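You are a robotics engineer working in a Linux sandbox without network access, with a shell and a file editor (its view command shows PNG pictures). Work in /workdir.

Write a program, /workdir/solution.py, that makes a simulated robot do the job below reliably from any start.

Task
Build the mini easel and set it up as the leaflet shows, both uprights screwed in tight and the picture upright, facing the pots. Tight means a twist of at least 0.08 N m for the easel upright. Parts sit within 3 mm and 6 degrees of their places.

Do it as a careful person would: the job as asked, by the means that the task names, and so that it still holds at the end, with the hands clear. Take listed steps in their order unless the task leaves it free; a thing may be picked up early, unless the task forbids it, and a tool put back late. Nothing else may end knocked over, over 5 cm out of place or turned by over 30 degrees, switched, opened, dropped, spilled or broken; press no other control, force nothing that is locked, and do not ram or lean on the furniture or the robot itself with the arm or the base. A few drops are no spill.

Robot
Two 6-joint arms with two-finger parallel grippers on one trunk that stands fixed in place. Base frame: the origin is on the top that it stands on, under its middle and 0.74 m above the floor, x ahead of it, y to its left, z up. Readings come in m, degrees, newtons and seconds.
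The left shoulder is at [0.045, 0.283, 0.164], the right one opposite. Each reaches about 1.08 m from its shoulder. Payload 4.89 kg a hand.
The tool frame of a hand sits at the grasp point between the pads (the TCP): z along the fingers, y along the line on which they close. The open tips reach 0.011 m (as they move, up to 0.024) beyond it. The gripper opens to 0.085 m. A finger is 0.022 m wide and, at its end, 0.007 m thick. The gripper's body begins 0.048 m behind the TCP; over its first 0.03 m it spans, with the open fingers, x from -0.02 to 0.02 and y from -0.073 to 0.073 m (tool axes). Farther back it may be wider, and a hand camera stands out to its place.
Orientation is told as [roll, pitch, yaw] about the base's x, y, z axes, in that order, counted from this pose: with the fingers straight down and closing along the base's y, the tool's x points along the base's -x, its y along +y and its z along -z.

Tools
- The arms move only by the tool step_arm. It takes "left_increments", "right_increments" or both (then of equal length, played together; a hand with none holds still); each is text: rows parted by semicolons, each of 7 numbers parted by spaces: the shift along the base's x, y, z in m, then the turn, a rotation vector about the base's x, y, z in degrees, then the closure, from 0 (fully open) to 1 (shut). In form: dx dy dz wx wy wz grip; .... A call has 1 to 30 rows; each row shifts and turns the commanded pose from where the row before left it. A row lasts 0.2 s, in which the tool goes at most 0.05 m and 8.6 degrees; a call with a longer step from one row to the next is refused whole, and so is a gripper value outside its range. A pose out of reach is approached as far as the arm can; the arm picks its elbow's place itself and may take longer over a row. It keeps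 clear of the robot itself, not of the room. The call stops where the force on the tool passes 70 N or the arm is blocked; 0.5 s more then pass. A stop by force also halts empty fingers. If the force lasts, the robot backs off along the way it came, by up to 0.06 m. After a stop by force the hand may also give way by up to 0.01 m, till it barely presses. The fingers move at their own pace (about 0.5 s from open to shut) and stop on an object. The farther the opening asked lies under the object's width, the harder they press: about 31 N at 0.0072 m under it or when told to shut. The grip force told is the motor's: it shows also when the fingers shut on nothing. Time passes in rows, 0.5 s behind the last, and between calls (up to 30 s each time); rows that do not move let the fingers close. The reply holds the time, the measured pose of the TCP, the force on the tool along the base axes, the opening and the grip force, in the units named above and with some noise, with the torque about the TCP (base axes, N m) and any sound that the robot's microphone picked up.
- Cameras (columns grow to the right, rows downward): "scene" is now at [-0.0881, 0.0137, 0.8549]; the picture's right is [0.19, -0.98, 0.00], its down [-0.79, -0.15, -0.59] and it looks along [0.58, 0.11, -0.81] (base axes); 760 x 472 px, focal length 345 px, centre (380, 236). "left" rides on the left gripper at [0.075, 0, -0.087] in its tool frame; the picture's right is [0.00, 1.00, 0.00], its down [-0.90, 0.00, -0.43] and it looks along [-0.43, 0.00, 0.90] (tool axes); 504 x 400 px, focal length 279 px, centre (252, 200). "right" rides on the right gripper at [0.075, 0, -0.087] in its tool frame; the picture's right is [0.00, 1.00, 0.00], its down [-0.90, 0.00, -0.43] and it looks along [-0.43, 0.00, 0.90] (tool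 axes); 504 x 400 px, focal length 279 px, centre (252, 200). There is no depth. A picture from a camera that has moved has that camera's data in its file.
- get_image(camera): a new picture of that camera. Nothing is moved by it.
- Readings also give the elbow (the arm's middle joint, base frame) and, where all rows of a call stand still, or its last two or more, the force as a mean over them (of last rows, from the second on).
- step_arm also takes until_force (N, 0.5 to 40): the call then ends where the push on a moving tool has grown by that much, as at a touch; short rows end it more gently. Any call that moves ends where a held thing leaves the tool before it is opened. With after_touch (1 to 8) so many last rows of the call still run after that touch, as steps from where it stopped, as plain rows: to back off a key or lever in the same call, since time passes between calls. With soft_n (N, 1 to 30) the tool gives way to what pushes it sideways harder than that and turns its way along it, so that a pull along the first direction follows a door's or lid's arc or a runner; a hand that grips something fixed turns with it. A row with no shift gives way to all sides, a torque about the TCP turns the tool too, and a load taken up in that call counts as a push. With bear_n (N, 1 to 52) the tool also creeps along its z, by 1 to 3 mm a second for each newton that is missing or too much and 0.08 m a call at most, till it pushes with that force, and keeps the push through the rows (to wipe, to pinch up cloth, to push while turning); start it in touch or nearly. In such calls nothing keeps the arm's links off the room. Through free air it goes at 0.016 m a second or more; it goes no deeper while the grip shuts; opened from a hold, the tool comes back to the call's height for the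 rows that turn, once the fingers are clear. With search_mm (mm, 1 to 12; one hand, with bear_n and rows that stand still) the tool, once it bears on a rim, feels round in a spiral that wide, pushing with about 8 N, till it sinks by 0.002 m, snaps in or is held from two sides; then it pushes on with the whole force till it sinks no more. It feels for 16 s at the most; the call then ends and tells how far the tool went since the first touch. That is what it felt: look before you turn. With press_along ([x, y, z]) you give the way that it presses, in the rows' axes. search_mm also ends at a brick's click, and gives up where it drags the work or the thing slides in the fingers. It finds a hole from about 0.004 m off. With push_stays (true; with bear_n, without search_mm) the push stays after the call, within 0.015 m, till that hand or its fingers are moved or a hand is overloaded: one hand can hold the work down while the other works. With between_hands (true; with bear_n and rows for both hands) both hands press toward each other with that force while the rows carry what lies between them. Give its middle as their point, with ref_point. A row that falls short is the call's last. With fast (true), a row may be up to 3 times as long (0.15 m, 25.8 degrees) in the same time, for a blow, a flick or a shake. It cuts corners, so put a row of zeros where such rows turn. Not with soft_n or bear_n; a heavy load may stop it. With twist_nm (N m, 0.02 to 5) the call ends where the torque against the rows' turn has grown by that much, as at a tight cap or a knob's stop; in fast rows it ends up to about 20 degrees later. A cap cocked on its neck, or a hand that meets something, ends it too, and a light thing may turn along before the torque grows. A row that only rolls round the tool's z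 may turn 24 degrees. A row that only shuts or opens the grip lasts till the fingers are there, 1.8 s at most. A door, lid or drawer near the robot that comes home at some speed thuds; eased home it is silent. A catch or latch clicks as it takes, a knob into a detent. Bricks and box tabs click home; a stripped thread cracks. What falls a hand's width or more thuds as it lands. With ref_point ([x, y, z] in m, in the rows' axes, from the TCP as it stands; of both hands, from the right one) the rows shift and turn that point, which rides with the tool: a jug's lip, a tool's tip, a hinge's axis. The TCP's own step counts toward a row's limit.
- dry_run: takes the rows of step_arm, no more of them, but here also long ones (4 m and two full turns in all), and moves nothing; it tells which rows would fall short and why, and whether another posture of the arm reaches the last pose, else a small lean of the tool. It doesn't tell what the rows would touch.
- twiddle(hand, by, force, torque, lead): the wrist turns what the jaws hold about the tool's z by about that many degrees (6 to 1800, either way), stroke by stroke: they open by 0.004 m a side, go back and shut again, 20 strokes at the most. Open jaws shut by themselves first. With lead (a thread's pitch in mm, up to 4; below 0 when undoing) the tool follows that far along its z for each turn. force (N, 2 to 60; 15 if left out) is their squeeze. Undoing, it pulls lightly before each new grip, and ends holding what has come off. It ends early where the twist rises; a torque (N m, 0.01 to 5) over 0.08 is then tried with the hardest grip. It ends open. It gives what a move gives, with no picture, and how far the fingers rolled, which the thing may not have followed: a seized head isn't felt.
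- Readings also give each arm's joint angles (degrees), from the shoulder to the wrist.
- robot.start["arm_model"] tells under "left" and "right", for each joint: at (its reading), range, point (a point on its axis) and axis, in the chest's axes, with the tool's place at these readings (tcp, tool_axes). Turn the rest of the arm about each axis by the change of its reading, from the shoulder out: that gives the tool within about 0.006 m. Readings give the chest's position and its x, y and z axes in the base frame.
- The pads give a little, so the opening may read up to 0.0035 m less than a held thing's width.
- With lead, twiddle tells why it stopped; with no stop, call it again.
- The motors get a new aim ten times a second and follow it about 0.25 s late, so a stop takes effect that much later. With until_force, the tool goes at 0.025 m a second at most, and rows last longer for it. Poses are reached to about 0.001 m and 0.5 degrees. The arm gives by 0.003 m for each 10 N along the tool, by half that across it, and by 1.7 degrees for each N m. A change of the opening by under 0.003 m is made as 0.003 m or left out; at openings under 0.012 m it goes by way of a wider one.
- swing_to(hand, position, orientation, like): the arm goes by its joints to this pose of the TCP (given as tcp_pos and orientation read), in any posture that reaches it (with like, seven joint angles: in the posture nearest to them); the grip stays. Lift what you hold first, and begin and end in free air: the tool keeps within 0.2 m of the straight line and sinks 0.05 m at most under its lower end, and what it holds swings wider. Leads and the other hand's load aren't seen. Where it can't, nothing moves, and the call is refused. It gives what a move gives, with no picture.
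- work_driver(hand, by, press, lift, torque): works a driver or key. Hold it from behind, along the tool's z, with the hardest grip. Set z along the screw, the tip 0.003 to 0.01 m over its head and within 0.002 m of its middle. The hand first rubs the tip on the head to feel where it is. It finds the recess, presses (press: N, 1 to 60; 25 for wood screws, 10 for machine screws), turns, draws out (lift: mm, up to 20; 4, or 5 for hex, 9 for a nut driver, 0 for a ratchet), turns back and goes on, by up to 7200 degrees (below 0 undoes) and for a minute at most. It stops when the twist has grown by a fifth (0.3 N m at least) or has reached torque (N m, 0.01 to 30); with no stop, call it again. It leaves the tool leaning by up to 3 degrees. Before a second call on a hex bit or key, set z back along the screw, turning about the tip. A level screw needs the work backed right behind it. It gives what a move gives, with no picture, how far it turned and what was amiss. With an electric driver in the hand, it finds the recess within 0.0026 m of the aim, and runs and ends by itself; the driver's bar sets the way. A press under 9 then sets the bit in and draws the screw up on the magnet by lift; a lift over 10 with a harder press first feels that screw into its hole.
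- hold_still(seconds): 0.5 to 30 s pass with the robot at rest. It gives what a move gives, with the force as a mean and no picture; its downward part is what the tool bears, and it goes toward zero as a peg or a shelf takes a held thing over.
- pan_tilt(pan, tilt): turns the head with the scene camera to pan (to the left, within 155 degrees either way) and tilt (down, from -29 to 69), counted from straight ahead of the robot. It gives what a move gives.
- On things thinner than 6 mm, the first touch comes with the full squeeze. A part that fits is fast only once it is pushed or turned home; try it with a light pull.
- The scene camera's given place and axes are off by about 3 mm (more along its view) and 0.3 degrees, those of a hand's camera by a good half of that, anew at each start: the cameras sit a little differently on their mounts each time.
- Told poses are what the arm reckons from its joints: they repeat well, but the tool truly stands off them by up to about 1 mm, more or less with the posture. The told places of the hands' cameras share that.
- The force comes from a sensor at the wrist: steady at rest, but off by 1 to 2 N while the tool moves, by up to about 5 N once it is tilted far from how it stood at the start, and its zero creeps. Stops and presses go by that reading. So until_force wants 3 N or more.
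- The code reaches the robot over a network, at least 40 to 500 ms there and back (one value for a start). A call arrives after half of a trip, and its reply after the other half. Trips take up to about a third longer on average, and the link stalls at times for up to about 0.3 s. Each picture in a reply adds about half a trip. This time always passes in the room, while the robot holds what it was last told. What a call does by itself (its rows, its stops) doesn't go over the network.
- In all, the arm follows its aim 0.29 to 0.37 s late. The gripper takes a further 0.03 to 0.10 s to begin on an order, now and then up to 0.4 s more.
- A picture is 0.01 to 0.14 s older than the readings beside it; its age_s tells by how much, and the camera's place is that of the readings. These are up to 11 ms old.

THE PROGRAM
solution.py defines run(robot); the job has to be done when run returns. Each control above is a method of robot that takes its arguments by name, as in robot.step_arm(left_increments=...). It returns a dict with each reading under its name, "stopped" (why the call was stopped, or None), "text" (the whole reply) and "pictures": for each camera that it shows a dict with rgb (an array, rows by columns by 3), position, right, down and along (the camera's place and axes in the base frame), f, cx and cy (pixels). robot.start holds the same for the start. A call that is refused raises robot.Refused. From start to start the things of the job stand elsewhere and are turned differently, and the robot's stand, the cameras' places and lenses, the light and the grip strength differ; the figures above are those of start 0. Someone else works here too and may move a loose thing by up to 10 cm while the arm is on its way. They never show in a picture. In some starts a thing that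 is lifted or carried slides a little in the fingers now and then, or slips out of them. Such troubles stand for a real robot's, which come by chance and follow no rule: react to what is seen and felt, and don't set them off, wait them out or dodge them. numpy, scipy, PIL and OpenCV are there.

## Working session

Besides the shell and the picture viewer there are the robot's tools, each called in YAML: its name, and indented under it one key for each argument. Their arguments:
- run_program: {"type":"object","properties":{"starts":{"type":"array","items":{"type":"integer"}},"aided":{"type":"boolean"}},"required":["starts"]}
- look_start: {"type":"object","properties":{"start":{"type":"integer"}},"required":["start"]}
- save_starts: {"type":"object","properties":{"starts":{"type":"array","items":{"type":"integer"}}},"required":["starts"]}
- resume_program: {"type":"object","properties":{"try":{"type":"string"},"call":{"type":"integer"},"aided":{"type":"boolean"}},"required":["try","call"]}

Start 0 reads:
time: 0.0
left_tcp_pos: [0.4038, 0.2482, 0.2594]
left_orientation: [0.1, 0.1, -0.1]
left_wrist_force: [0.0, 0.0, 0.0]
left_moment: [0.0, 0.0, 0.0]
left_opening: 0.0851
left_gripper_force: 0.0
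left_joint angles: [6.2, -17.1, 0.0, 117.2, 100.0, 90.1, 6.1]
left_elbow: [-0.065, 0.427, 0.57]
right_tcp_pos: [0.6535, -0.2823, 0.2604]
right_orientation: [0.0, 0.0, 0.0]
right_wrist_force: [0.0, 0.0, 0.0]
right_moment: [0.0, 0.0, 0.0]
right_opening: 0.0851
right_gripper_force: 0.1
right_joint angles: [0.4, 14.9, 0.0, 85.8, 100.7, 90.0, 0.4]
right_elbow: [0.169, -0.4121, 0.5751]
chest position: [0.0001, 0.0, 0.1641]
chest axes: [[1.0, 0.0, 0.0], [0.0, 1.0, 0.0], [0.0, 0.0, 1.0]]
head pan, tilt: [10.8, 54.0]
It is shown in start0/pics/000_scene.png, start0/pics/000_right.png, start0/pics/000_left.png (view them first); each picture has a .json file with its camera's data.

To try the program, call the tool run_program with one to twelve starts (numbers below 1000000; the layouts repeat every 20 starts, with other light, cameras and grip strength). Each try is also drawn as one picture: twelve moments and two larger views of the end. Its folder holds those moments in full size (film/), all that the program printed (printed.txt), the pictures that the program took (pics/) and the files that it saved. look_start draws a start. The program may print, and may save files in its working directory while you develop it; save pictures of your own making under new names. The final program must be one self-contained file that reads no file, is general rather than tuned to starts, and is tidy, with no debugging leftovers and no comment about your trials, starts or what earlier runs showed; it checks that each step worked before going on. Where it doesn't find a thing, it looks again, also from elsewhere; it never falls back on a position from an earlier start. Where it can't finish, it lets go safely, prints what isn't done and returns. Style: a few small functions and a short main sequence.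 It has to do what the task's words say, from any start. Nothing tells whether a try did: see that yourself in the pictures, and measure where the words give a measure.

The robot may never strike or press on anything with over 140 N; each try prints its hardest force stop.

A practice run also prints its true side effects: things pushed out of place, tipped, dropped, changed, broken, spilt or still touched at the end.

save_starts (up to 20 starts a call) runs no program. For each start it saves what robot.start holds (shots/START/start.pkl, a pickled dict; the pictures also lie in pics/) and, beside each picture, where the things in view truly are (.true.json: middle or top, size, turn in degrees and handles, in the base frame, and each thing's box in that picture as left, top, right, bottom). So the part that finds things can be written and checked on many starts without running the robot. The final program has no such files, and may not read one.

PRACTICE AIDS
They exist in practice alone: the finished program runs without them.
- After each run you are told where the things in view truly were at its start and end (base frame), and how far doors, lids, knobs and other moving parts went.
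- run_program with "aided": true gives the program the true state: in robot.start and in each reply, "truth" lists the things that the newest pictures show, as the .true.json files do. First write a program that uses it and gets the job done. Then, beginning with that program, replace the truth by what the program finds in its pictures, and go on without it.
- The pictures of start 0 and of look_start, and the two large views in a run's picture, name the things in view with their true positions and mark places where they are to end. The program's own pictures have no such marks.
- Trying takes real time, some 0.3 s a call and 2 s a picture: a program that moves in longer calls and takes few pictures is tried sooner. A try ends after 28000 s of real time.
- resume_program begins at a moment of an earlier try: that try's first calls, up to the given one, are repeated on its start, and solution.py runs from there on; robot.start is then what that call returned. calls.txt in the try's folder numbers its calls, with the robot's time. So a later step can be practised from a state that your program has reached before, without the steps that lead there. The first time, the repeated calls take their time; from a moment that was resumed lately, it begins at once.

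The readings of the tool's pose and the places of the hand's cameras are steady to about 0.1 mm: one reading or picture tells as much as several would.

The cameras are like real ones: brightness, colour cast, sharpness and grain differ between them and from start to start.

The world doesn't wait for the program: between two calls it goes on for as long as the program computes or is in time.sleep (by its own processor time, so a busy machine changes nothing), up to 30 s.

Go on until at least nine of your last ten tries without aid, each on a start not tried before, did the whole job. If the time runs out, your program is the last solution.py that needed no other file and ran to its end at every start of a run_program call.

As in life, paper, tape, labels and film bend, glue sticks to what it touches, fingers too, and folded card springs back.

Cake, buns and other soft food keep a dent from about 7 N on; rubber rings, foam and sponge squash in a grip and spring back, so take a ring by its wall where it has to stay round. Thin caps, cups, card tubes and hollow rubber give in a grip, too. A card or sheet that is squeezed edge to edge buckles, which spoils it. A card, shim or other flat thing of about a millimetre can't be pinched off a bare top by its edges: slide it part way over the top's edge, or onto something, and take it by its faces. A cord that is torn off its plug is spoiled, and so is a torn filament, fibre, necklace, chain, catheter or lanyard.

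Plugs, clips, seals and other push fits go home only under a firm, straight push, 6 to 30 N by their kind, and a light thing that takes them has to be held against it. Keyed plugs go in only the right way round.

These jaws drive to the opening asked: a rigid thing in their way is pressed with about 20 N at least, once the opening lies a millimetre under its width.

```bash
cd /workdir && ls -laR . | head -50 && cat start0/pics/*.json && nproc && free -g && python3 -c "import numpy, scipy, cv2, PIL; print(numpy.__version__, scipy.__version__, cv2.__version__, PIL.__version__)"
```

```text
.:
total 16
drwxr-xr-x  4 agent agent 4096 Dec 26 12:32 .
drwxr-xr-x 22 root  root  4096 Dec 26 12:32 ..
drwxr-xr-x  2 agent agent 4096 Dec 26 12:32 pics
drwxr-xr-x  3 agent agent 4096 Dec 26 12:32 start0

./pics:
total 8
drwxr-xr-x 2 agent agent 4096 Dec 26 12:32 .
drwxr-xr-x 4 agent agent 4096 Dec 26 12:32 ..

./start0:
total 12
drwxr-xr-x 3 agent agent 4096 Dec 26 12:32 .
drwxr-xr-x 4 agent agent 4096 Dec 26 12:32 ..
drwxr-xr-x 2 agent agent 4096 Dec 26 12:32 pics

./start0/pics:
total 1124
drwxr-xr-x 2 agent agent   4096 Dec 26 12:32 .
drwxr-xr-x 3 agent agent   4096 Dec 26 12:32 ..
-rw-r--r-- 1 agent agent    188 Jan  1  1970 000_left.json
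-rw-r--r-- 1 agent agent 320130 Jan  1  1970 000_left.png
-rw-r--r-- 1 agent agent    198 Jan  1  1970 000_right.json
-rw-r--r-- 1 agent agent 232274 Jan  1  1970 000_right.png
-rw-r--r-- 1 agent agent    199 Jan  1  1970 000_scene.json
-rw-r--r-- 1 agent agent 572919 Jan  1  1970 000_scene.png
{"position": [0.329, 0.2475, 0.347], "right": [0.002, 1.0, 0.0013], "down": [0.9028, -0.0024, 0.43], "along": [0.43, 0.0003, -0.9028], "f": 279.1, "cx": 252.0, "cy": 200.0, "age_s": 0.019}{"position": [0.5777, -0.2817, 0.3473], "right": [0.0009, 1.0, -0.0005], "down": [0.9022, -0.0006, 0.4312], "along": [0.4312, -0.0009, -0.9022], "f": 279.1, "cx": 252.0, "cy": 200.0, "age_s": 0.044}{"position": [-0.0881, 0.0137, 0.8549], "right": [0.1876, -0.9822, 0.0], "down": [-0.7947, -0.1518, -0.5877], "along": [0.5773, 0.1103, -0.8091], "f": 345.0, "cx": 380.0, "cy": 236.0, "age_s": 0.033}2
               total        used        free      shared  buff/cache   available
Mem:               3           0           3           0           0           3
Swap:              0           0           0
2.3.5 1.16.1 4.12.0 12.3.0
```

View /workdir/start0/pics/000_scene.png

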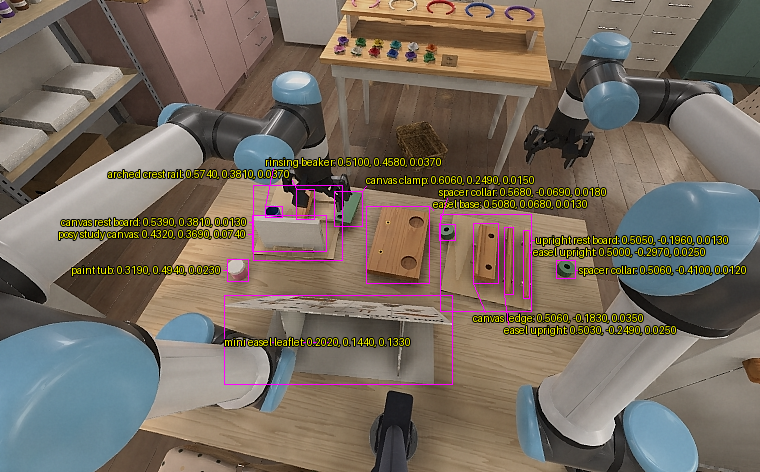

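View /workdir/start0/pics/000_right.png

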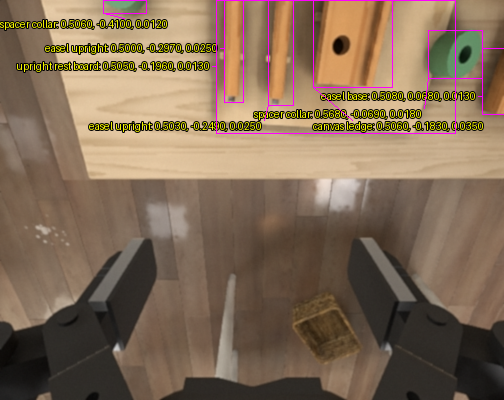

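View /workdir/start0/pics/000_left.png

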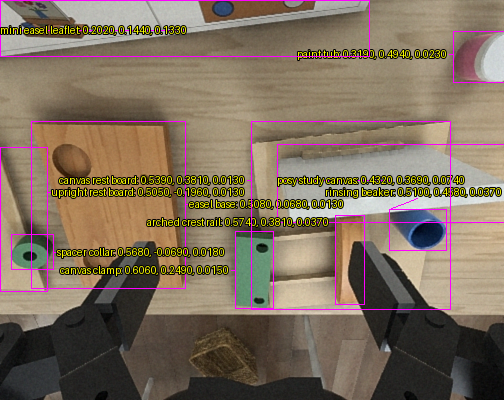

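save_starts:
  starts: [0,1,2,3,4,5,6,7,8,9,10,11,12,13,14,15,16,17,18,19]

```text
shots/0: start.pkl, pics/000_scene.true.json, pics/000_right.true.json, pics/000_left.true.json
shots/1: start.pkl, pics/000_scene.true.json, pics/000_right.true.json, pics/000_left.true.json
shots/2: start.pkl, pics/000_scene.true.json, pics/000_right.true.json, pics/000_left.true.json
shots/3: start.pkl, pics/000_scene.true.json, pics/000_right.true.json, pics/000_left.true.json
shots/4: start.pkl, pics/000_scene.true.json, pics/000_right.true.json, pics/000_left.true.json
shots/5: start.pkl, pics/000_scene.true.json, pics/000_right.true.json, pics/000_left.true.json
shots/6: start.pkl, pics/000_scene.true.json, pics/000_right.true.json, pics/000_left.true.json
shots/7: start.pkl, pics/000_scene.true.json, pics/000_right.true.json, pics/000_left.true.json
shots/8: start.pkl, pics/000_scene.true.json, pics/000_right.true.json, pics/000_left.true.json
shots/9: start.pkl, pics/000_scene.true.json, pics/000_right.true.json, pics/000_left.true.json
shots/10: start.pkl, pics/000_scene.true.json, pics/000_right.true.json, pics/000_left.true.json
shots/11: start.pkl, pics/000_scene.true.json, pics/000_right.true.json, pics/000_left.true.json
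shots/12: start.pkl, pics/000_scene.true.json, pics/000_right.true.json, pics/000_left.true.json
shots/13: start.pkl, pics/000_scene.true.json, pics/000_right.true.json, pics/000_left.true.json
shots/14: start.pkl, pics/000_scene.true.json, pics/000_right.true.json, pics/000_left.true.json
shots/15: start.pkl, pics/000_scene.true.json, pics/000_right.true.json, pics/000_left.true.json
shots/16: start.pkl, pics/000_scene.true.json, pics/000_right.true.json, pics/000_left.true.json
shots/17: start.pkl, pics/000_scene.true.json, pics/000_right.true.json, pics/000_left.true.json
shots/18: start.pkl, pics/000_scene.true.json, pics/000_right.true.json, pics/000_left.true.json
shots/19: start.pkl, pics/000_scene.true.json, pics/000_right.true.json, pics/000_left.true.json
```

```bash
cd /workdir && ls -R shots/0 && cat shots/0/pics/000_scene.true.json && python3 -c "
import pickle
d=pickle.load(open('shots/0/start.pkl','rb'))
for k,v in d.items():
    if k=='pictures':
        for c,p in v.items(): print(c,{a:(b if a!='rgb' else b.shape) for a,b in p.items()})
    else: print(k,':',v)
"
```

```text
shots/0:
pics
start.pkl

shots/0/pics:
000_left.json
000_left.png
000_left.true.json
000_right.json
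000_right.png
000_right.true.json
000_scene.json
000_scene.png
000_scene.true.json
{"time_s": 0.0, "things": [{"name": "easel base", "centre": [0.508, 0.068, 0.013], "size": [0.24, 0.15, 0.026], "yaw": -1.0, "tilt": 0, "foot_top_z": [0.0, 0.026], "box": [366, 206, 429, 283]}, {"name": "spacer collar", "centre": [0.568, -0.069, 0.018], "size": [0.044, 0.044, 0.024], "yaw": 71.0, "tilt": 19, "foot_top_z": [-0.002, 0.038], "box": [439, 224, 455, 240]}, {"name": "spacer collar", "centre": [0.506, -0.41, 0.012], "size": [0.044, 0.044, 0.024], "yaw": 162.0, "tilt": 0, "foot_top_z": [0.0, 0.024], "box": [556, 260, 575, 278]}, {"name": "canvas ledge", "centre": [0.506, -0.183, 0.035], "size": [0.18, 0.054, 0.031], "yaw": 177.0, "tilt": 0, "foot_top_z": [0.019, 0.05], "box": [473, 223, 498, 283]}, {"name": "posy study canvas", "centre": [0.432, 0.369, 0.074], "size": [0.18, 0.017, 0.13], "yaw": 96.0, "tilt": 0, "foot_top_z": [0.009, 0.139], "box": [252, 215, 326, 251]}, {"name": "canvas clamp", "centre": [0.606, 0.249, 0.015], "size": [0.144, 0.051, 0.02], "yaw": -1.0, "tilt": 8, "foot_top_z": [-0.005, 0.035], "box": [334, 191, 362, 226]}, {"name": "arched crest rail", "centre": [0.574, 0.381, 0.037], "size": [0.144, 0.028, 0.032], "yaw": -174.0, "tilt": 0, "foot_top_z": [0.021, 0.053], "box": [296, 189, 314, 219]}, {"name": "rinsing beaker", "centre": [0.51, 0.458, 0.037], "size": [0.044, 0.044, 0.055], "yaw": 96.0, "tilt": 0, "foot_top_z": [0.009, 0.064], "box": [265, 206, 282, 217]}, {"name": "paint tub", "centre": [0.319, 0.494, 0.023], "size": [0.046, 0.046, 0.046], "yaw": -36.0, "tilt": 0, "foot_top_z": [0.0, 0.047], "box": [227, 259, 248, 281]}, {"name": "easel upright", "centre": [0.5, -0.297, 0.025], "size": [0.016, 0.016, 0.229], "yaw": 87.0, "tilt": 90, "foot_top_z": [0.016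, 0.034], "box": [523, 230, 529, 298]}, {"name": "easel upright", "centre": [0.503, -0.249, 0.025], "size": [0.016, 0.016, 0.229], "yaw": 87.0, "tilt": 90, "foot_top_z": [0.016, 0.034], "box": [504, 227, 513, 294]}, {"name": "mini easel leaflet", "centre": [0.202, 0.144, 0.133], "size": [0.42, 0.193, 0.265], "yaw": 96.0, "tilt": 0, "foot_top_z": [0.0, 0.265], "box": [224, 295, 452, 384]}, {"name": "upright rest board", "centre": [0.505, -0.196, 0.013], "size": [0.24, 0.28, 0.025], "yaw": 87.0, "tilt": 0, "foot_top_z": [0.0, 0.025], "box": [440, 214, 531, 311]}, {"name": "canvas rest board", "centre": [0.539, 0.381, 0.013], "size": [0.24, 0.28, 0.025], "yaw": 96.0, "tilt": 0, "foot_top_z": [0.0, 0.025], "box": [253, 185, 342, 260]}]}stopped : None
text : time: 0.0
left_tcp_pos: [0.4038, 0.2482, 0.2594]
left_orientation: [0.1, 0.1, -0.1]
left_wrist_force: [0.0, 0.0, 0.0]
left_moment: [0.0, 0.0, 0.0]
left_opening: 0.0851
left_gripper_force: 0.0
left_joint angles: [6.2, -17.1, 0.0, 117.2, 100.0, 90.1, 6.1]
left_elbow: [-0.065, 0.427, 0.57]
right_tcp_pos: [0.6535, -0.2823, 0.2604]
right_orientation: [0.0, 0.0, 0.0]
right_wrist_force: [0.0, 0.0, 0.0]
right_moment: [0.0, 0.0, 0.0]
right_opening: 0.0851
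right_gripper_force: 0.1
right_joint angles: [0.4, 14.9, 0.0, 85.8, 100.7, 90.0, 0.4]
right_elbow: [0.169, -0.4121, 0.5751]
chest position: [0.0001, 0.0, 0.1641]
chest axes: [[1.0, 0.0, 0.0], [0.0, 1.0, 0.0], [0.0, 0.0, 1.0]]
head pan, tilt: [10.8, 54.0]
time : 0.0
left_tcp_pos : [0.4038, 0.2482, 0.2594]
left_orientation : [0.1, 0.1, -0.1]
left_wrist_force : [0.0, 0.0, 0.0]
left_moment : [0.0, 0.0, 0.0]
left_opening : 0.0851
left_gripper_force : 0.0
left_joint angles : [6.2, -17.1, 0.0, 117.2, 100.0, 90.1, 6.1]
left_elbow : [-0.065, 0.427, 0.57]
right_tcp_pos : [0.6535, -0.2823, 0.2604]
right_orientation : [0.0, 0.0, 0.0]
right_wrist_force : [0.0, 0.0, 0.0]
right_moment : [0.0, 0.0, 0.0]
right_opening : 0.0851
right_gripper_force : 0.1
right_joint angles : [0.4, 14.9, 0.0, 85.8, 100.7, 90.0, 0.4]
right_elbow : [0.169, -0.4121, 0.5751]
chest position : [0.0001, 0.0, 0.1641]
chest axes : [[1.0, 0.0, 0.0], [0.0, 1.0, 0.0], [0.0, 0.0, 1.0]]
head pan, tilt : [10.8, 54.0]
scene {'position': array([-0.0881,  0.0137,  0.8549]), 'right': array([ 0.1876, -0.9822,  0.    ]), 'down': array([-0.7947, -0.1518, -0.5877]), 'along': array([ 0.5773,  0.1103, -0.8091]), 'f': 345.0, 'cx': 380.0, 'cy': 236.0, 'age_s': 0.033, 'rgb': (472, 760, 3)}
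right {'position': array([ 0.5777, -0.2817,  0.3473]), 'right': array([ 9.e-04,  1.e+00, -5.e-04]), 'down': array([ 9.022e-01, -6.000e-04,  4.312e-01]), 'along': array([ 4.312e-01, -9.000e-04, -9.022e-01]), 'f': 279.1, 'cx': 252.0, 'cy': 200.0, 'age_s': 0.044, 'rgb': (400, 504, 3)}
left {'position': array([0.329 , 0.2475, 0.347 ]), 'right': array([0.002 , 1.    , 0.0013]), 'down': array([ 0.9028, -0.0024,  0.43  ]), 'along': array([ 4.300e-01,  3.000e-04, -9.028e-01]), 'f': 279.1, 'cx': 252.0, 'cy': 200.0, 'age_s': 0.019, 'rgb': (400, 504, 3)}
arm_model : {'left': {'at': [6.22, -17.12, 0.0, 117.2, 100.0, 90.08, 6.1], 'range': [[-170.0, 170.0], [-95.0, 112.0], [0.0, 0.0], [2.0, 164.0], [-66.0, 273.0], [-170.0, 170.0], [-175.0, 175.0]], 'point': [[0.06, 0.42, 0.0], [0.0451, 0.2828, 0.0], [0.0451, 0.2828, 0.0], [-0.0651, 0.4266, 0.4062], [0.3185, 0.3848, 0.3376], [0.3048, 0.2585, 0.3376], [0.4041, 0.2479, 0.2375]], 'axis': [[0.0, 0.0, -1.0], [0.1083, 0.9941, 0.0], [0.0, 0.0, 0.0], [0.1083, 0.9941, 0.0], [-0.1083, -0.9941, 0.0], [0.9941, -0.1083, -0.0015], [0.0013, -0.0016, 1.0]], 'slides': [False, False, False, False, False, False, False], 'tcp': [0.4039, 0.2481, 0.0954], 'tool_axes': [[-1.0, 0.002, 0.0013], [0.002, 1.0, 0.0016], [-0.0013, 0.0016, -1.0]]}, 'right': {'at': [0.37, 14.86, 0.0, 85.79, 100.66, 90.0, 0.41], 'range': [[-170.0, 170.0], [-95.0, 112.0], [0.0, 0.0], [2.0, 164.0], [-66.0, 273.0], [-170.0, 170.0], [-175.0, 175.0]], 'point': [[0.06, -0.42, 0.0], [0.0591, -0.282, 0.0], [0.0591, -0.282, 0.0], [0.1689, -0.4123, 0.4108], [0.5542, -0.4098, 0.3384], [0.5534, -0.2828, 0.3384], [0.6534, -0.2822, 0.2384]], 'axis': [[0.0, 0.0, 1.0], [-0.0064, 1.0, 0.0], [0.0, 0.0, 0.0], [-0.0064, 1.0, 0.0], [0.0064, -1.0, 0.0], [-1.0, -0.0064, -0.0001], [0.0001, -0.0001, -1.0]], 'slides':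 [False, False, False, False, False, False, False], 'tcp': [0.6534, -0.2822, 0.0963], 'tool_axes': [[-1.0, 0.0007, -0.0001], [0.0007, 1.0, -0.0001], [0.0001, -0.0001, -1.0]]}}
```

```bash
cd /workdir && python3 -c "
import json,pickle
for s in range(20):
    T={}
    for c in ['scene','left','right']:
        d=json.load(open(f'shots/{s}/pics/000_{c}.true.json'))
        for t in d['things']:
            T[(t['name'],tuple(t['centre']))]=t
    st=pickle.load(open(f'shots/{s}/start.pkl','rb'))
    print('== start',s, st['left_tcp_pos'], st['right_tcp_pos'], st['head pan, tilt'], st['pictures']['scene']['position'], st['pictures']['scene']['f'], st['pictures']['left']['f'],st['pictures']['right']['f'], st['chest position'])
    for k,t in sorted(T.items()):
        extra={a:b for a,b in t.items() if a not in ('name','centre','size','yaw','tilt','foot_top_z','box')}
        print('  %-20s'%t['name'],t['centre'],t['size'],t['yaw'],t['tilt'],t['foot_top_z'],extra if extra else '')
" > all_truth.txt; head -150 all_truth.txt
```

```text
== start 0 [0.4038, 0.2482, 0.2594] [0.6535, -0.2823, 0.2604] [10.8, 54.0] [-0.0881  0.0137  0.8549] 345.0 279.1 279.1 [0.0001, 0.0, 0.1641]
  arched crest rail    [0.574, 0.381, 0.037] [0.144, 0.028, 0.032] -174.0 0 [0.021, 0.053] 
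  canvas clamp         [0.606, 0.249, 0.015] [0.144, 0.051, 0.02] -1.0 8 [-0.005, 0.035] 
  canvas ledge         [0.506, -0.183, 0.035] [0.18, 0.054, 0.031] 177.0 0 [0.019, 0.05] 
  canvas rest board    [0.539, 0.381, 0.013] [0.24, 0.28, 0.025] 96.0 0 [0.0, 0.025] 
  easel base           [0.508, 0.068, 0.013] [0.24, 0.15, 0.026] -1.0 0 [0.0, 0.026] 
  easel upright        [0.5, -0.297, 0.025] [0.016, 0.016, 0.229] 87.0 90 [0.016, 0.034] 
  easel upright        [0.503, -0.249, 0.025] [0.016, 0.016, 0.229] 87.0 90 [0.016, 0.034] 
  mini easel leaflet   [0.202, 0.144, 0.133] [0.42, 0.193, 0.265] 96.0 0 [0.0, 0.265] 
  paint tub            [0.319, 0.494, 0.023] [0.046, 0.046, 0.046] -36.0 0 [0.0, 0.047] 
  posy study canvas    [0.432, 0.369, 0.074] [0.18, 0.017, 0.13] 96.0 0 [0.009, 0.139] 
  rinsing beaker       [0.51, 0.458, 0.037] [0.044, 0.044, 0.055] 96.0 0 [0.009, 0.064] 
  spacer collar        [0.506, -0.41, 0.012] [0.044, 0.044, 0.024] 162.0 0 [0.0, 0.024] 
  spacer collar        [0.568, -0.069, 0.018] [0.044, 0.044, 0.024] 71.0 19 [-0.002, 0.038] 
  upright rest board   [0.505, -0.196, 0.013] [0.24, 0.28, 0.025] 87.0 0 [0.0, 0.025] 
== start 1 [0.5749, 0.2578, 0.3156] [0.5433, -0.1408, 0.2877] [0.0, 54.8] [-8.760e-02  1.000e-04  8.539e-01] 335.4 279.1 279.1 [0.0002, 0.0001, 0.164]
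  arched crest rail    [0.55, 0.237, 0.037] [0.144, 0.028, 0.032] 180.0 0 [0.021, 0.053] 
  canvas clamp         [0.389, 0.055, 0.009] [0.144, 0.051, 0.02] -90.0 7 [-0.008, 0.027] 
  canvas ledge         [0.484, -0.332, 0.035] [0.18, 0.054, 0.031] -177.0 0 [0.019, 0.05] 
  canvas rest board    [0.515, 0.24, 0.013] [0.24, 0.28, 0.025] 90.0 0 [0.0, 0.025] 
  easel base           [0.507, -0.022, 0.013] [0.24, 0.15, 0.026] 88.0 0 [0.0, 0.026] 
  easel upright        [0.488, -0.398, 0.025] [0.016, 0.016, 0.229] 93.0 90 [0.016, 0.034] 
  easel upright        [0.491, -0.446, 0.025] [0.016, 0.016, 0.229] 93.0 90 [0.016, 0.034] 
  mini easel leaflet   [0.201, -0.096, 0.133] [0.42, 0.193, 0.265] 97.0 0 [0.0, 0.265] 
  paint tub            [0.483, 0.405, 0.023] [0.046, 0.046, 0.046] -168.0 0 [0.0, 0.047] 
  posy study canvas    [0.407, 0.24, 0.074] [0.18, 0.017, 0.13] 90.0 0 [0.009, 0.139] 
  rinsing beaker       [0.495, 0.32, 0.037] [0.044, 0.044, 0.055] 90.0 0 [0.009, 0.064] 
  spacer collar        [0.494, -0.23, 0.021] [0.044, 0.044, 0.024] -144.0 0 [0.009, 0.033] 
  spacer collar        [0.58, -0.237, 0.021] [0.044, 0.044, 0.024] 103.0 0 [0.009, 0.033] 
  upright rest board   [0.485, -0.345, 0.013] [0.24, 0.28, 0.025] 93.0 0 [0.0, 0.025] 
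== start 2 [0.5396, 0.3115, 0.2676] [0.6002, -0.218, 0.345] [-6.6, 55.2] [-0.0886 -0.0083  0.8534] 283.4 279.1 279.1 [-0.0001, -0.0001, 0.1639]
  arched crest rail    [0.546, 0.29, 0.037] [0.144, 0.028, 0.032] -174.0 0 [0.021, 0.053] 
  canvas clamp         [0.554, 0.207, 0.023] [0.144, 0.051, 0.02] 6.0 0 [0.013, 0.033] 
  canvas ledge         [0.511, -0.277, 0.035] [0.18, 0.054, 0.031] -179.0 0 [0.019, 0.05] 
  canvas rest board    [0.511, 0.289, 0.013] [0.24, 0.28, 0.025] 96.0 0 [0.0, 0.025] 
  easel base           [0.512, -0.012, 0.013] [0.24, 0.15, 0.026] 100.0 0 [0.0, 0.026] 
  easel upright        [0.512, -0.343, 0.025] [0.016, 0.016, 0.229] 91.0 90 [0.016, 0.034] 
  easel upright        [0.513, -0.391, 0.025] [0.016, 0.016, 0.229] 91.0 90 [0.016, 0.034] 
  paint tub            [0.659, 0.366, 0.029] [0.046, 0.046, 0.046] -132.0 18 [-0.004, 0.061] 
  posy study canvas    [0.403, 0.279, 0.074] [0.18, 0.017, 0.13] 96.0 0 [0.009, 0.139] 
  rinsing beaker       [0.483, 0.367, 0.037] [0.044, 0.044, 0.055] 96.0 0 [0.009, 0.064] 
  spacer collar        [0.374, -0.109, 0.012] [0.044, 0.044, 0.024] 96.0 0 [0.0, 0.024] 
  spacer collar        [0.444, -0.495, 0.012] [0.044, 0.044, 0.024] 30.0 0 [0.0, 0.024] 
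  upright rest board   [0.511, -0.29, 0.013] [0.24, 0.28, 0.025] 91.0 0 [0.0, 0.025] 
== start 3 [0.5252, 0.1972, 0.2718] [0.5545, -0.2302, 0.2513] [-1.5, 54.3] [-0.0872 -0.0019  0.8546] 298.7 279.1 279.1 [-0.0001, -0.0002, 0.164]
  arched crest rail    [0.55, 0.237, 0.037] [0.144, 0.028, 0.032] 180.0 0 [0.021, 0.053] 
  canvas clamp         [0.657, 0.048, 0.009] [0.144, 0.051, 0.02] 81.0 7 [-0.008, 0.027] 
  canvas ledge         [0.515, -0.327, 0.035] [0.18, 0.054, 0.031] 180.0 0 [0.019, 0.05] 
  canvas rest board    [0.515, 0.24, 0.013] [0.24, 0.28, 0.025] 90.0 0 [0.0, 0.025] 
  easel base           [0.449, -0.059, 0.013] [0.24, 0.15, 0.026] 99.0 0 [0.0, 0.026] 
  easel upright        [0.515, -0.442, 0.025] [0.016, 0.016, 0.229] 90.0 90 [0.016, 0.034] 
  easel upright        [0.515, -0.394, 0.025] [0.016, 0.016, 0.229] 90.0 90 [0.016, 0.034] 
  mini easel leaflet   [0.215, -0.05, 0.133] [0.42, 0.193, 0.265] 90.0 0 [0.0, 0.265] 
  paint tub            [0.569, 0.329, 0.032] [0.046, 0.046, 0.046] 96.0 0 [0.009, 0.056] 
  posy study canvas    [0.407, 0.24, 0.074] [0.18, 0.017, 0.13] 90.0 0 [0.009, 0.139] 
  rinsing beaker       [0.466, 0.304, 0.037] [0.044, 0.044, 0.055] 63.0 0 [0.009, 0.064] 
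  spacer collar        [0.417, -0.23, 0.021] [0.044, 0.044, 0.024] 166.0 0 [0.009, 0.033] 
  spacer collar        [0.599, -0.145, 0.012] [0.044, 0.044, 0.024] -151.0 0 [0.0, 0.024] 
  upright rest board   [0.515, -0.34, 0.013] [0.24, 0.28, 0.025] 90.0 0 [0.0, 0.025] 
== start 4 [0.5975, 0.2698, 0.3409] [0.545, -0.1331, 0.3298] [2.6, 53.4] [-0.0863  0.0033  0.8557] 364.6 279.1 279.1 [0.0, 0.0001, 0.164]
  arched crest rail    [0.587, 0.296, 0.037] [0.144, 0.028, 0.032] -178.0 0 [0.021, 0.053] 
  canvas clamp         [0.695, 0.411, 0.011] [0.144, 0.051, 0.02] 105.0 2 [-0.001, 0.022] 
  canvas ledge         [0.515, -0.277, 0.035] [0.18, 0.054, 0.031] -180.0 0 [0.019, 0.05] 
  canvas rest board    [0.552, 0.298, 0.013] [0.24, 0.28, 0.025] 92.0 0 [0.0, 0.025] 
  easel base           [0.444, 0.006, 0.013] [0.24, 0.15, 0.026] 90.0 0 [0.0, 0.026] 
  easel upright        [0.516, -0.391, 0.025] [0.016, 0.016, 0.229] 90.0 90 [0.016, 0.034] 
  easel upright        [0.516, -0.343, 0.025] [0.016, 0.016, 0.229] 90.0 90 [0.016, 0.034] 
  mini easel leaflet   [0.213, -0.017, 0.133] [0.42, 0.193, 0.265] 96.0 0 [0.0, 0.265] 
  paint tub            [0.635, 0.128, 0.023] [0.046, 0.046, 0.046] 67.0 0 [0.0, 0.047] 
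  posy study canvas    [0.444, 0.294, 0.074] [0.18, 0.017, 0.13] 92.0 0 [0.009, 0.139] 
  rinsing beaker       [0.515, 0.368, 0.037] [0.044, 0.044, 0.055] -117.0 0 [0.009, 0.064] 
  spacer collar        [0.621, -0.107, 0.012] [0.044, 0.044, 0.024] 179.0 0 [0.0, 0.024] 
  spacer collar        [0.652, -0.008, 0.012] [0.044, 0.044, 0.024] -45.0 0 [0.0, 0.024] 
  upright rest board   [0.515, -0.29, 0.013] [0.24, 0.28, 0.025] 90.0 0 [0.0, 0.025] 
== start 5 [0.6335, 0.2206, 0.2663] [0.6605, -0.2296, 0.2523] [-4.1, 60.3] [-0.0938 -0.0047  0.8473] 287.9 279.1 279.1 [-0.0, 0.0001, 0.1639]
  arched crest rail    [0.517, 0.187, 0.037] [0.144, 0.028, 0.032] 172.0 0 [0.021, 0.053] 
  canvas clamp         [0.506, 0.104, 0.023] [0.144, 0.051, 0.02] -8.0 0 [0.013, 0.033] 
  canvas ledge         [0.525, -0.384, 0.035] [0.18, 0.054, 0.031] -171.0 0 [0.019, 0.05] 
  canvas rest board    [0.483, 0.195, 0.013] [0.24, 0.28, 0.025] 82.0 0 [0.0, 0.025] 
  easel base           [0.498, -0.08, 0.013] [0.24, 0.15, 0.026] 91.0 0 [0.0, 0.026] 
  easel upright        [0.535, -0.449, 0.025] [0.016, 0.016, 0.229] 99.0 90 [0.016, 0.034] 
  easel upright        [0.543, -0.497, 0.025] [0.016, 0.016, 0.229] 99.0 90 [0.016, 0.034] 
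  paint tub            [0.648, 0.394, 0.023] [0.046, 0.046, 0.046] -11.0 0 [0.0, 0.047] 
  posy study canvas    [0.376, 0.209, 0.074] [0.18, 0.017, 0.13] 82.0 0 [0.009, 0.139] 
  rinsing beaker       [0.518, 0.277, 0.037] [0.044, 0.044, 0.055] 172.0 0 [0.009, 0.064] 
  spacer collar        [0.591, -0.269, 0.021] [0.044, 0.044, 0.024] -72.0 0 [0.009, 0.033] 
  spacer collar        [0.626, -0.073, 0.012] [0.044, 0.044, 0.024] -154.0 0 [0.0, 0.024] 
  upright rest board   [0.527, -0.397, 0.013] [0.24, 0.28, 0.025] 99.0 0 [0.0, 0.025] 
== start 6 [0.5034, 0.2479, 0.2995] [0.5486, -0.1158, 0.2677] [-2.0, 59.6] [-0.093  -0.0023  0.848 ] 362.0 279.1 279.1 [0.0002, 0.0001, 0.164]
  arched crest rail    [0.521, 0.248, 0.037] [0.144, 0.028, 0.032] 178.0 0 [0.021, 0.053] 
  canvas clamp         [0.525, 0.131, 0.02] [0.144, 0.051, 0.02] -176.0 32 [-0.007, 0.047] 
  canvas ledge         [0.465, -0.327, 0.035] [0.18, 0.054, 0.031] 180.0 0 [0.019, 0.05] 
  canvas rest board    [0.487, 0.252, 0.013] [0.24, 0.28, 0.025] 88.0 0 [0.0, 0.025] 
  easel base           [0.444, -0.048, 0.013] [0.24, 0.15, 0.026] 92.0 0 [0.0, 0.026] 
  easel upright        [0.465, -0.442, 0.025] [0.016, 0.016, 0.229] 90.0 90 [0.016, 0.034] 
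  easel upright        [0.465, -0.394, 0.025] [0.016, 0.016, 0.229] 90.0 90 [0.016, 0.034] 
  mini easel leaflet   [0.175, -0.075, 0.133] [0.42, 0.193, 0.265] 93.0 0 [0.0, 0.265] 
  paint tub            [0.235, 0.318, 0.023] [0.046, 0.046, 0.046] -4.0 0 [0.0, 0.047] 
  posy study canvas    [0.379, 0.256, 0.074] [0.18, 0.017, 0.13] 88.0 0 [0.009, 0.139] 
  rinsing beaker       [0.435, 0.328, 0.037] [0.044, 0.044, 0.055] -1.0 0 [0.009, 0.064] 
  spacer collar        [0.409, -0.498, 0.012] [0.044, 0.044, 0.024] -92.0 0 [0.0, 0.024] 
  spacer collar        [0.579, -0.011, 0.012] [0.044, 0.044, 0.024] 6.0 0 [0.0, 0.024] 
  upright rest board   [0.465, -0.34, 0.013] [0.24, 0.28, 0.025] 90.0 0 [0.0, 0.025] 
== start 7 [0.5678, 0.3496, 0.3453] [0.6219, -0.158, 0.2622] [3.8, 52.4] [-0.0855  0.005   0.8569] 314.0 279.1 279.1 [-0.0001, 0.0, 0.1639]
  arched crest rail    [0.572, 0.293, 0.037] [0.144, 0.028, 0.032] 178.0 0 [0.021, 0.053] 
  canvas clamp         [0.655, 0.442, 0.012] [0.144, 0.051, 0.02] 31.0 17 [-0.008, 0.032] 
  canvas ledge         [0.519, -0.283, 0.035] [0.18, 0.054, 0.031] -174.0 0 [0.019, 0.05] 
  canvas rest board    [0.537, 0.297, 0.013] [0.24, 0.28, 0.025] 88.0 0 [0.0, 0.025] 
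  easel base           [0.512, -0.018, 0.013] [0.24, 0.15, 0.026] 95.0 0 [0.0, 0.026] 
  easel upright        [0.526, -0.349, 0.025] [0.016, 0.016, 0.229] 96.0 90 [0.016, 0.034] 
  easel upright        [0.53, -0.397, 0.025] [0.016, 0.016, 0.229] 96.0 90 [0.016, 0.034] 
  paint tub            [0.671, 0.123, 0.023] [0.046, 0.046, 0.046] -1.0 0 [0.0, 0.047] 
  posy study canvas    [0.429, 0.301, 0.074] [0.18, 0.017, 0.13] 88.0 0 [0.009, 0.139] 
  rinsing beaker       [0.519, 0.378, 0.037] [0.044, 0.044, 0.055] 88.0 0 [0.009, 0.064] 
  spacer collar        [0.371, -0.095, 0.012] [0.044, 0.044, 0.024] 155.0 0 [0.0, 0.024] 
  spacer collar        [0.653, 0.009, 0.012] [0.044, 0.044, 0.024] 105.0 0 [0.0, 0.024] 
  upright rest board   [0.52, -0.296, 0.013] [0.24, 0.28, 0.025] 96.0 0 [0.0, 0.025] 
== start 8 [0.5741, 0.2267, 0.2618] [0.5834, -0.3124, 0.3198] [-3.7, 53.4] [-0.0864 -0.0047  0.8557] 385.3 279.1 279.1 [0.0001, 0.0, 0.1642]
  arched crest rail    [0.55, 0.187, 0.037] [0.144, 0.028, 0.032] 180.0 0 [0.021, 0.053] 
  canvas clamp         [0.596, 0.093, 0.023] [0.144, 0.051, 0.02] 21.0 7 [0.004, 0.042] 
  canvas ledge         [0.511, -0.383, 0.035] [0.18, 0.054, 0.031] 173.0 0 [0.019, 0.05] 
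  canvas rest board    [0.515, 0.19, 0.013] [0.24, 0.28, 0.025] 90.0 0 [0.0, 0.025] 
  easel base           [0.495, -0.1, 0.013] [0.24, 0.15, 0.026] 90.0 0 [0.0, 0.026] 
  easel upright        [0.499, -0.496, 0.025] [0.016, 0.016, 0.229] 83.0 90 [0.016, 0.034] 
  easel upright        [0.504, -0.448, 0.025] [0.016, 0.016, 0.229] 83.0 90 [0.016, 0.034] 
  paint tub            [0.49, 0.361, 0.023] [0.046, 0.046, 0.046] 27.0 0 [0.0, 0.047] 
  posy study canvas    [0.407, 0.19, 0.074] [0.18, 0.017, 0.13] 90.0 0 [0.009, 0.139] 
  rinsing beaker       [0.525, 0.276, 0.037] [0.044, 0.044, 0.055] -95.0 0 [0.009, 0.064] 
  spacer collar        [0.464, -0.284, 0.021] [0.044, 0.044, 0.024] 2.0 0 [0.009, 0.033] 
  spacer collar        [0.636, -0.087, 0.012] [0.044, 0.044, 0.024] -36.0 0 [0.0, 0.024] 
  upright rest board   [0.51, -0.395, 0.013] [0.24, 0.28, 0.025] 83.0 0 [0.0, 0.025] 
== start 9 [0.5994, 0.3531, 0.3233] [0.5636, -0.2643, 0.3524] [-5.3, 53.8] [-0.087  -0.0068  0.8551] 294.2 279.1 279.1 [-0.0, -0.0, 0.1641]
  arched crest rail    [0.55, 0.287, 0.037] [0.144, 0.028, 0.032] 180.0 0 [0.021, 0.053] 
  canvas clamp         [0.642, 0.208, 0.018] [0.144, 0.051, 0.02] -1.0 13 [-0.008, 0.044] 
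  canvas ledge         [0.516, -0.282, 0.035] [0.18, 0.054, 0.031] 177.0 0 [0.019, 0.05] 
  canvas rest board    [0.515, 0.29, 0.013] [0.24, 0.28, 0.025] 90.0 0 [0.0, 0.025] 
  easel base           [0.475, -0.022, 0.013] [0.24, 0.15, 0.026] -88.0 0 [0.0, 0.026] 
  easel upright        [0.51, -0.396, 0.025] [0.016, 0.016, 0.229] 87.0 90 [0.016, 0.034] 
  easel upright        [0.513, -0.349, 0.025] [0.016, 0.016, 0.229] 87.0 90 [0.016, 0.034] 
  paint tub            [0.602, 0.091, 0.023] [0.046, 0.046, 0.046] 149.0 0 [0.0, 0.047] 
  posy study canvas    [0.407, 0.29, 0.074] [0.18, 0.017, 0.13] 90.0 0 [0.009, 0.139] 
  rinsing beaker       [0.462, 0.386, 0.037] [0.044, 0.044, 0.055] -175.0 0 [0.009, 0.064] 
  spacer collar        [0.589, -0.497, 0.012] [0.044, 0.044, 0.024] 136.0 0 [0.0, 0.024] 
  spacer collar        [0.634, -0.101, 0.012] [0.044, 0.044, 0.024] -50.0 0 [0.0, 0.024] 
  upright rest board   [0.515, -0.295, 0.013] [0.24, 0.28, 0.025] 87.0 0 [0.0, 0.025] 
== start 10 [0.5972, 0.2357, 0.2711] [0.5083, -0.2373, 0.3546] [3.9, 55.5] [-0.088   0.0049  0.8523] 356.0 279.1 279.1 [-0.0, 0.0, 0.164]
  arched crest rail    [0.529, 0.258, 0.037] [0.144, 0.028, 0.032] -176.0 0 [0.021, 0.053] 
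  canvas clamp         [0.59, 0.416, 0.011] [0.144, 0.051, 0.02] -120.0 1 [-0.001, 0.022] 
  canvas ledge         [0.515, -0.327, 0.035] [0.18, 0.054, 0.031] 180.0 0 [0.019, 0.05] 
  canvas rest board    [0.494, 0.258, 0.013] [0.24, 0.28, 0.025] 94.0 0 [0.0, 0.025] 
```

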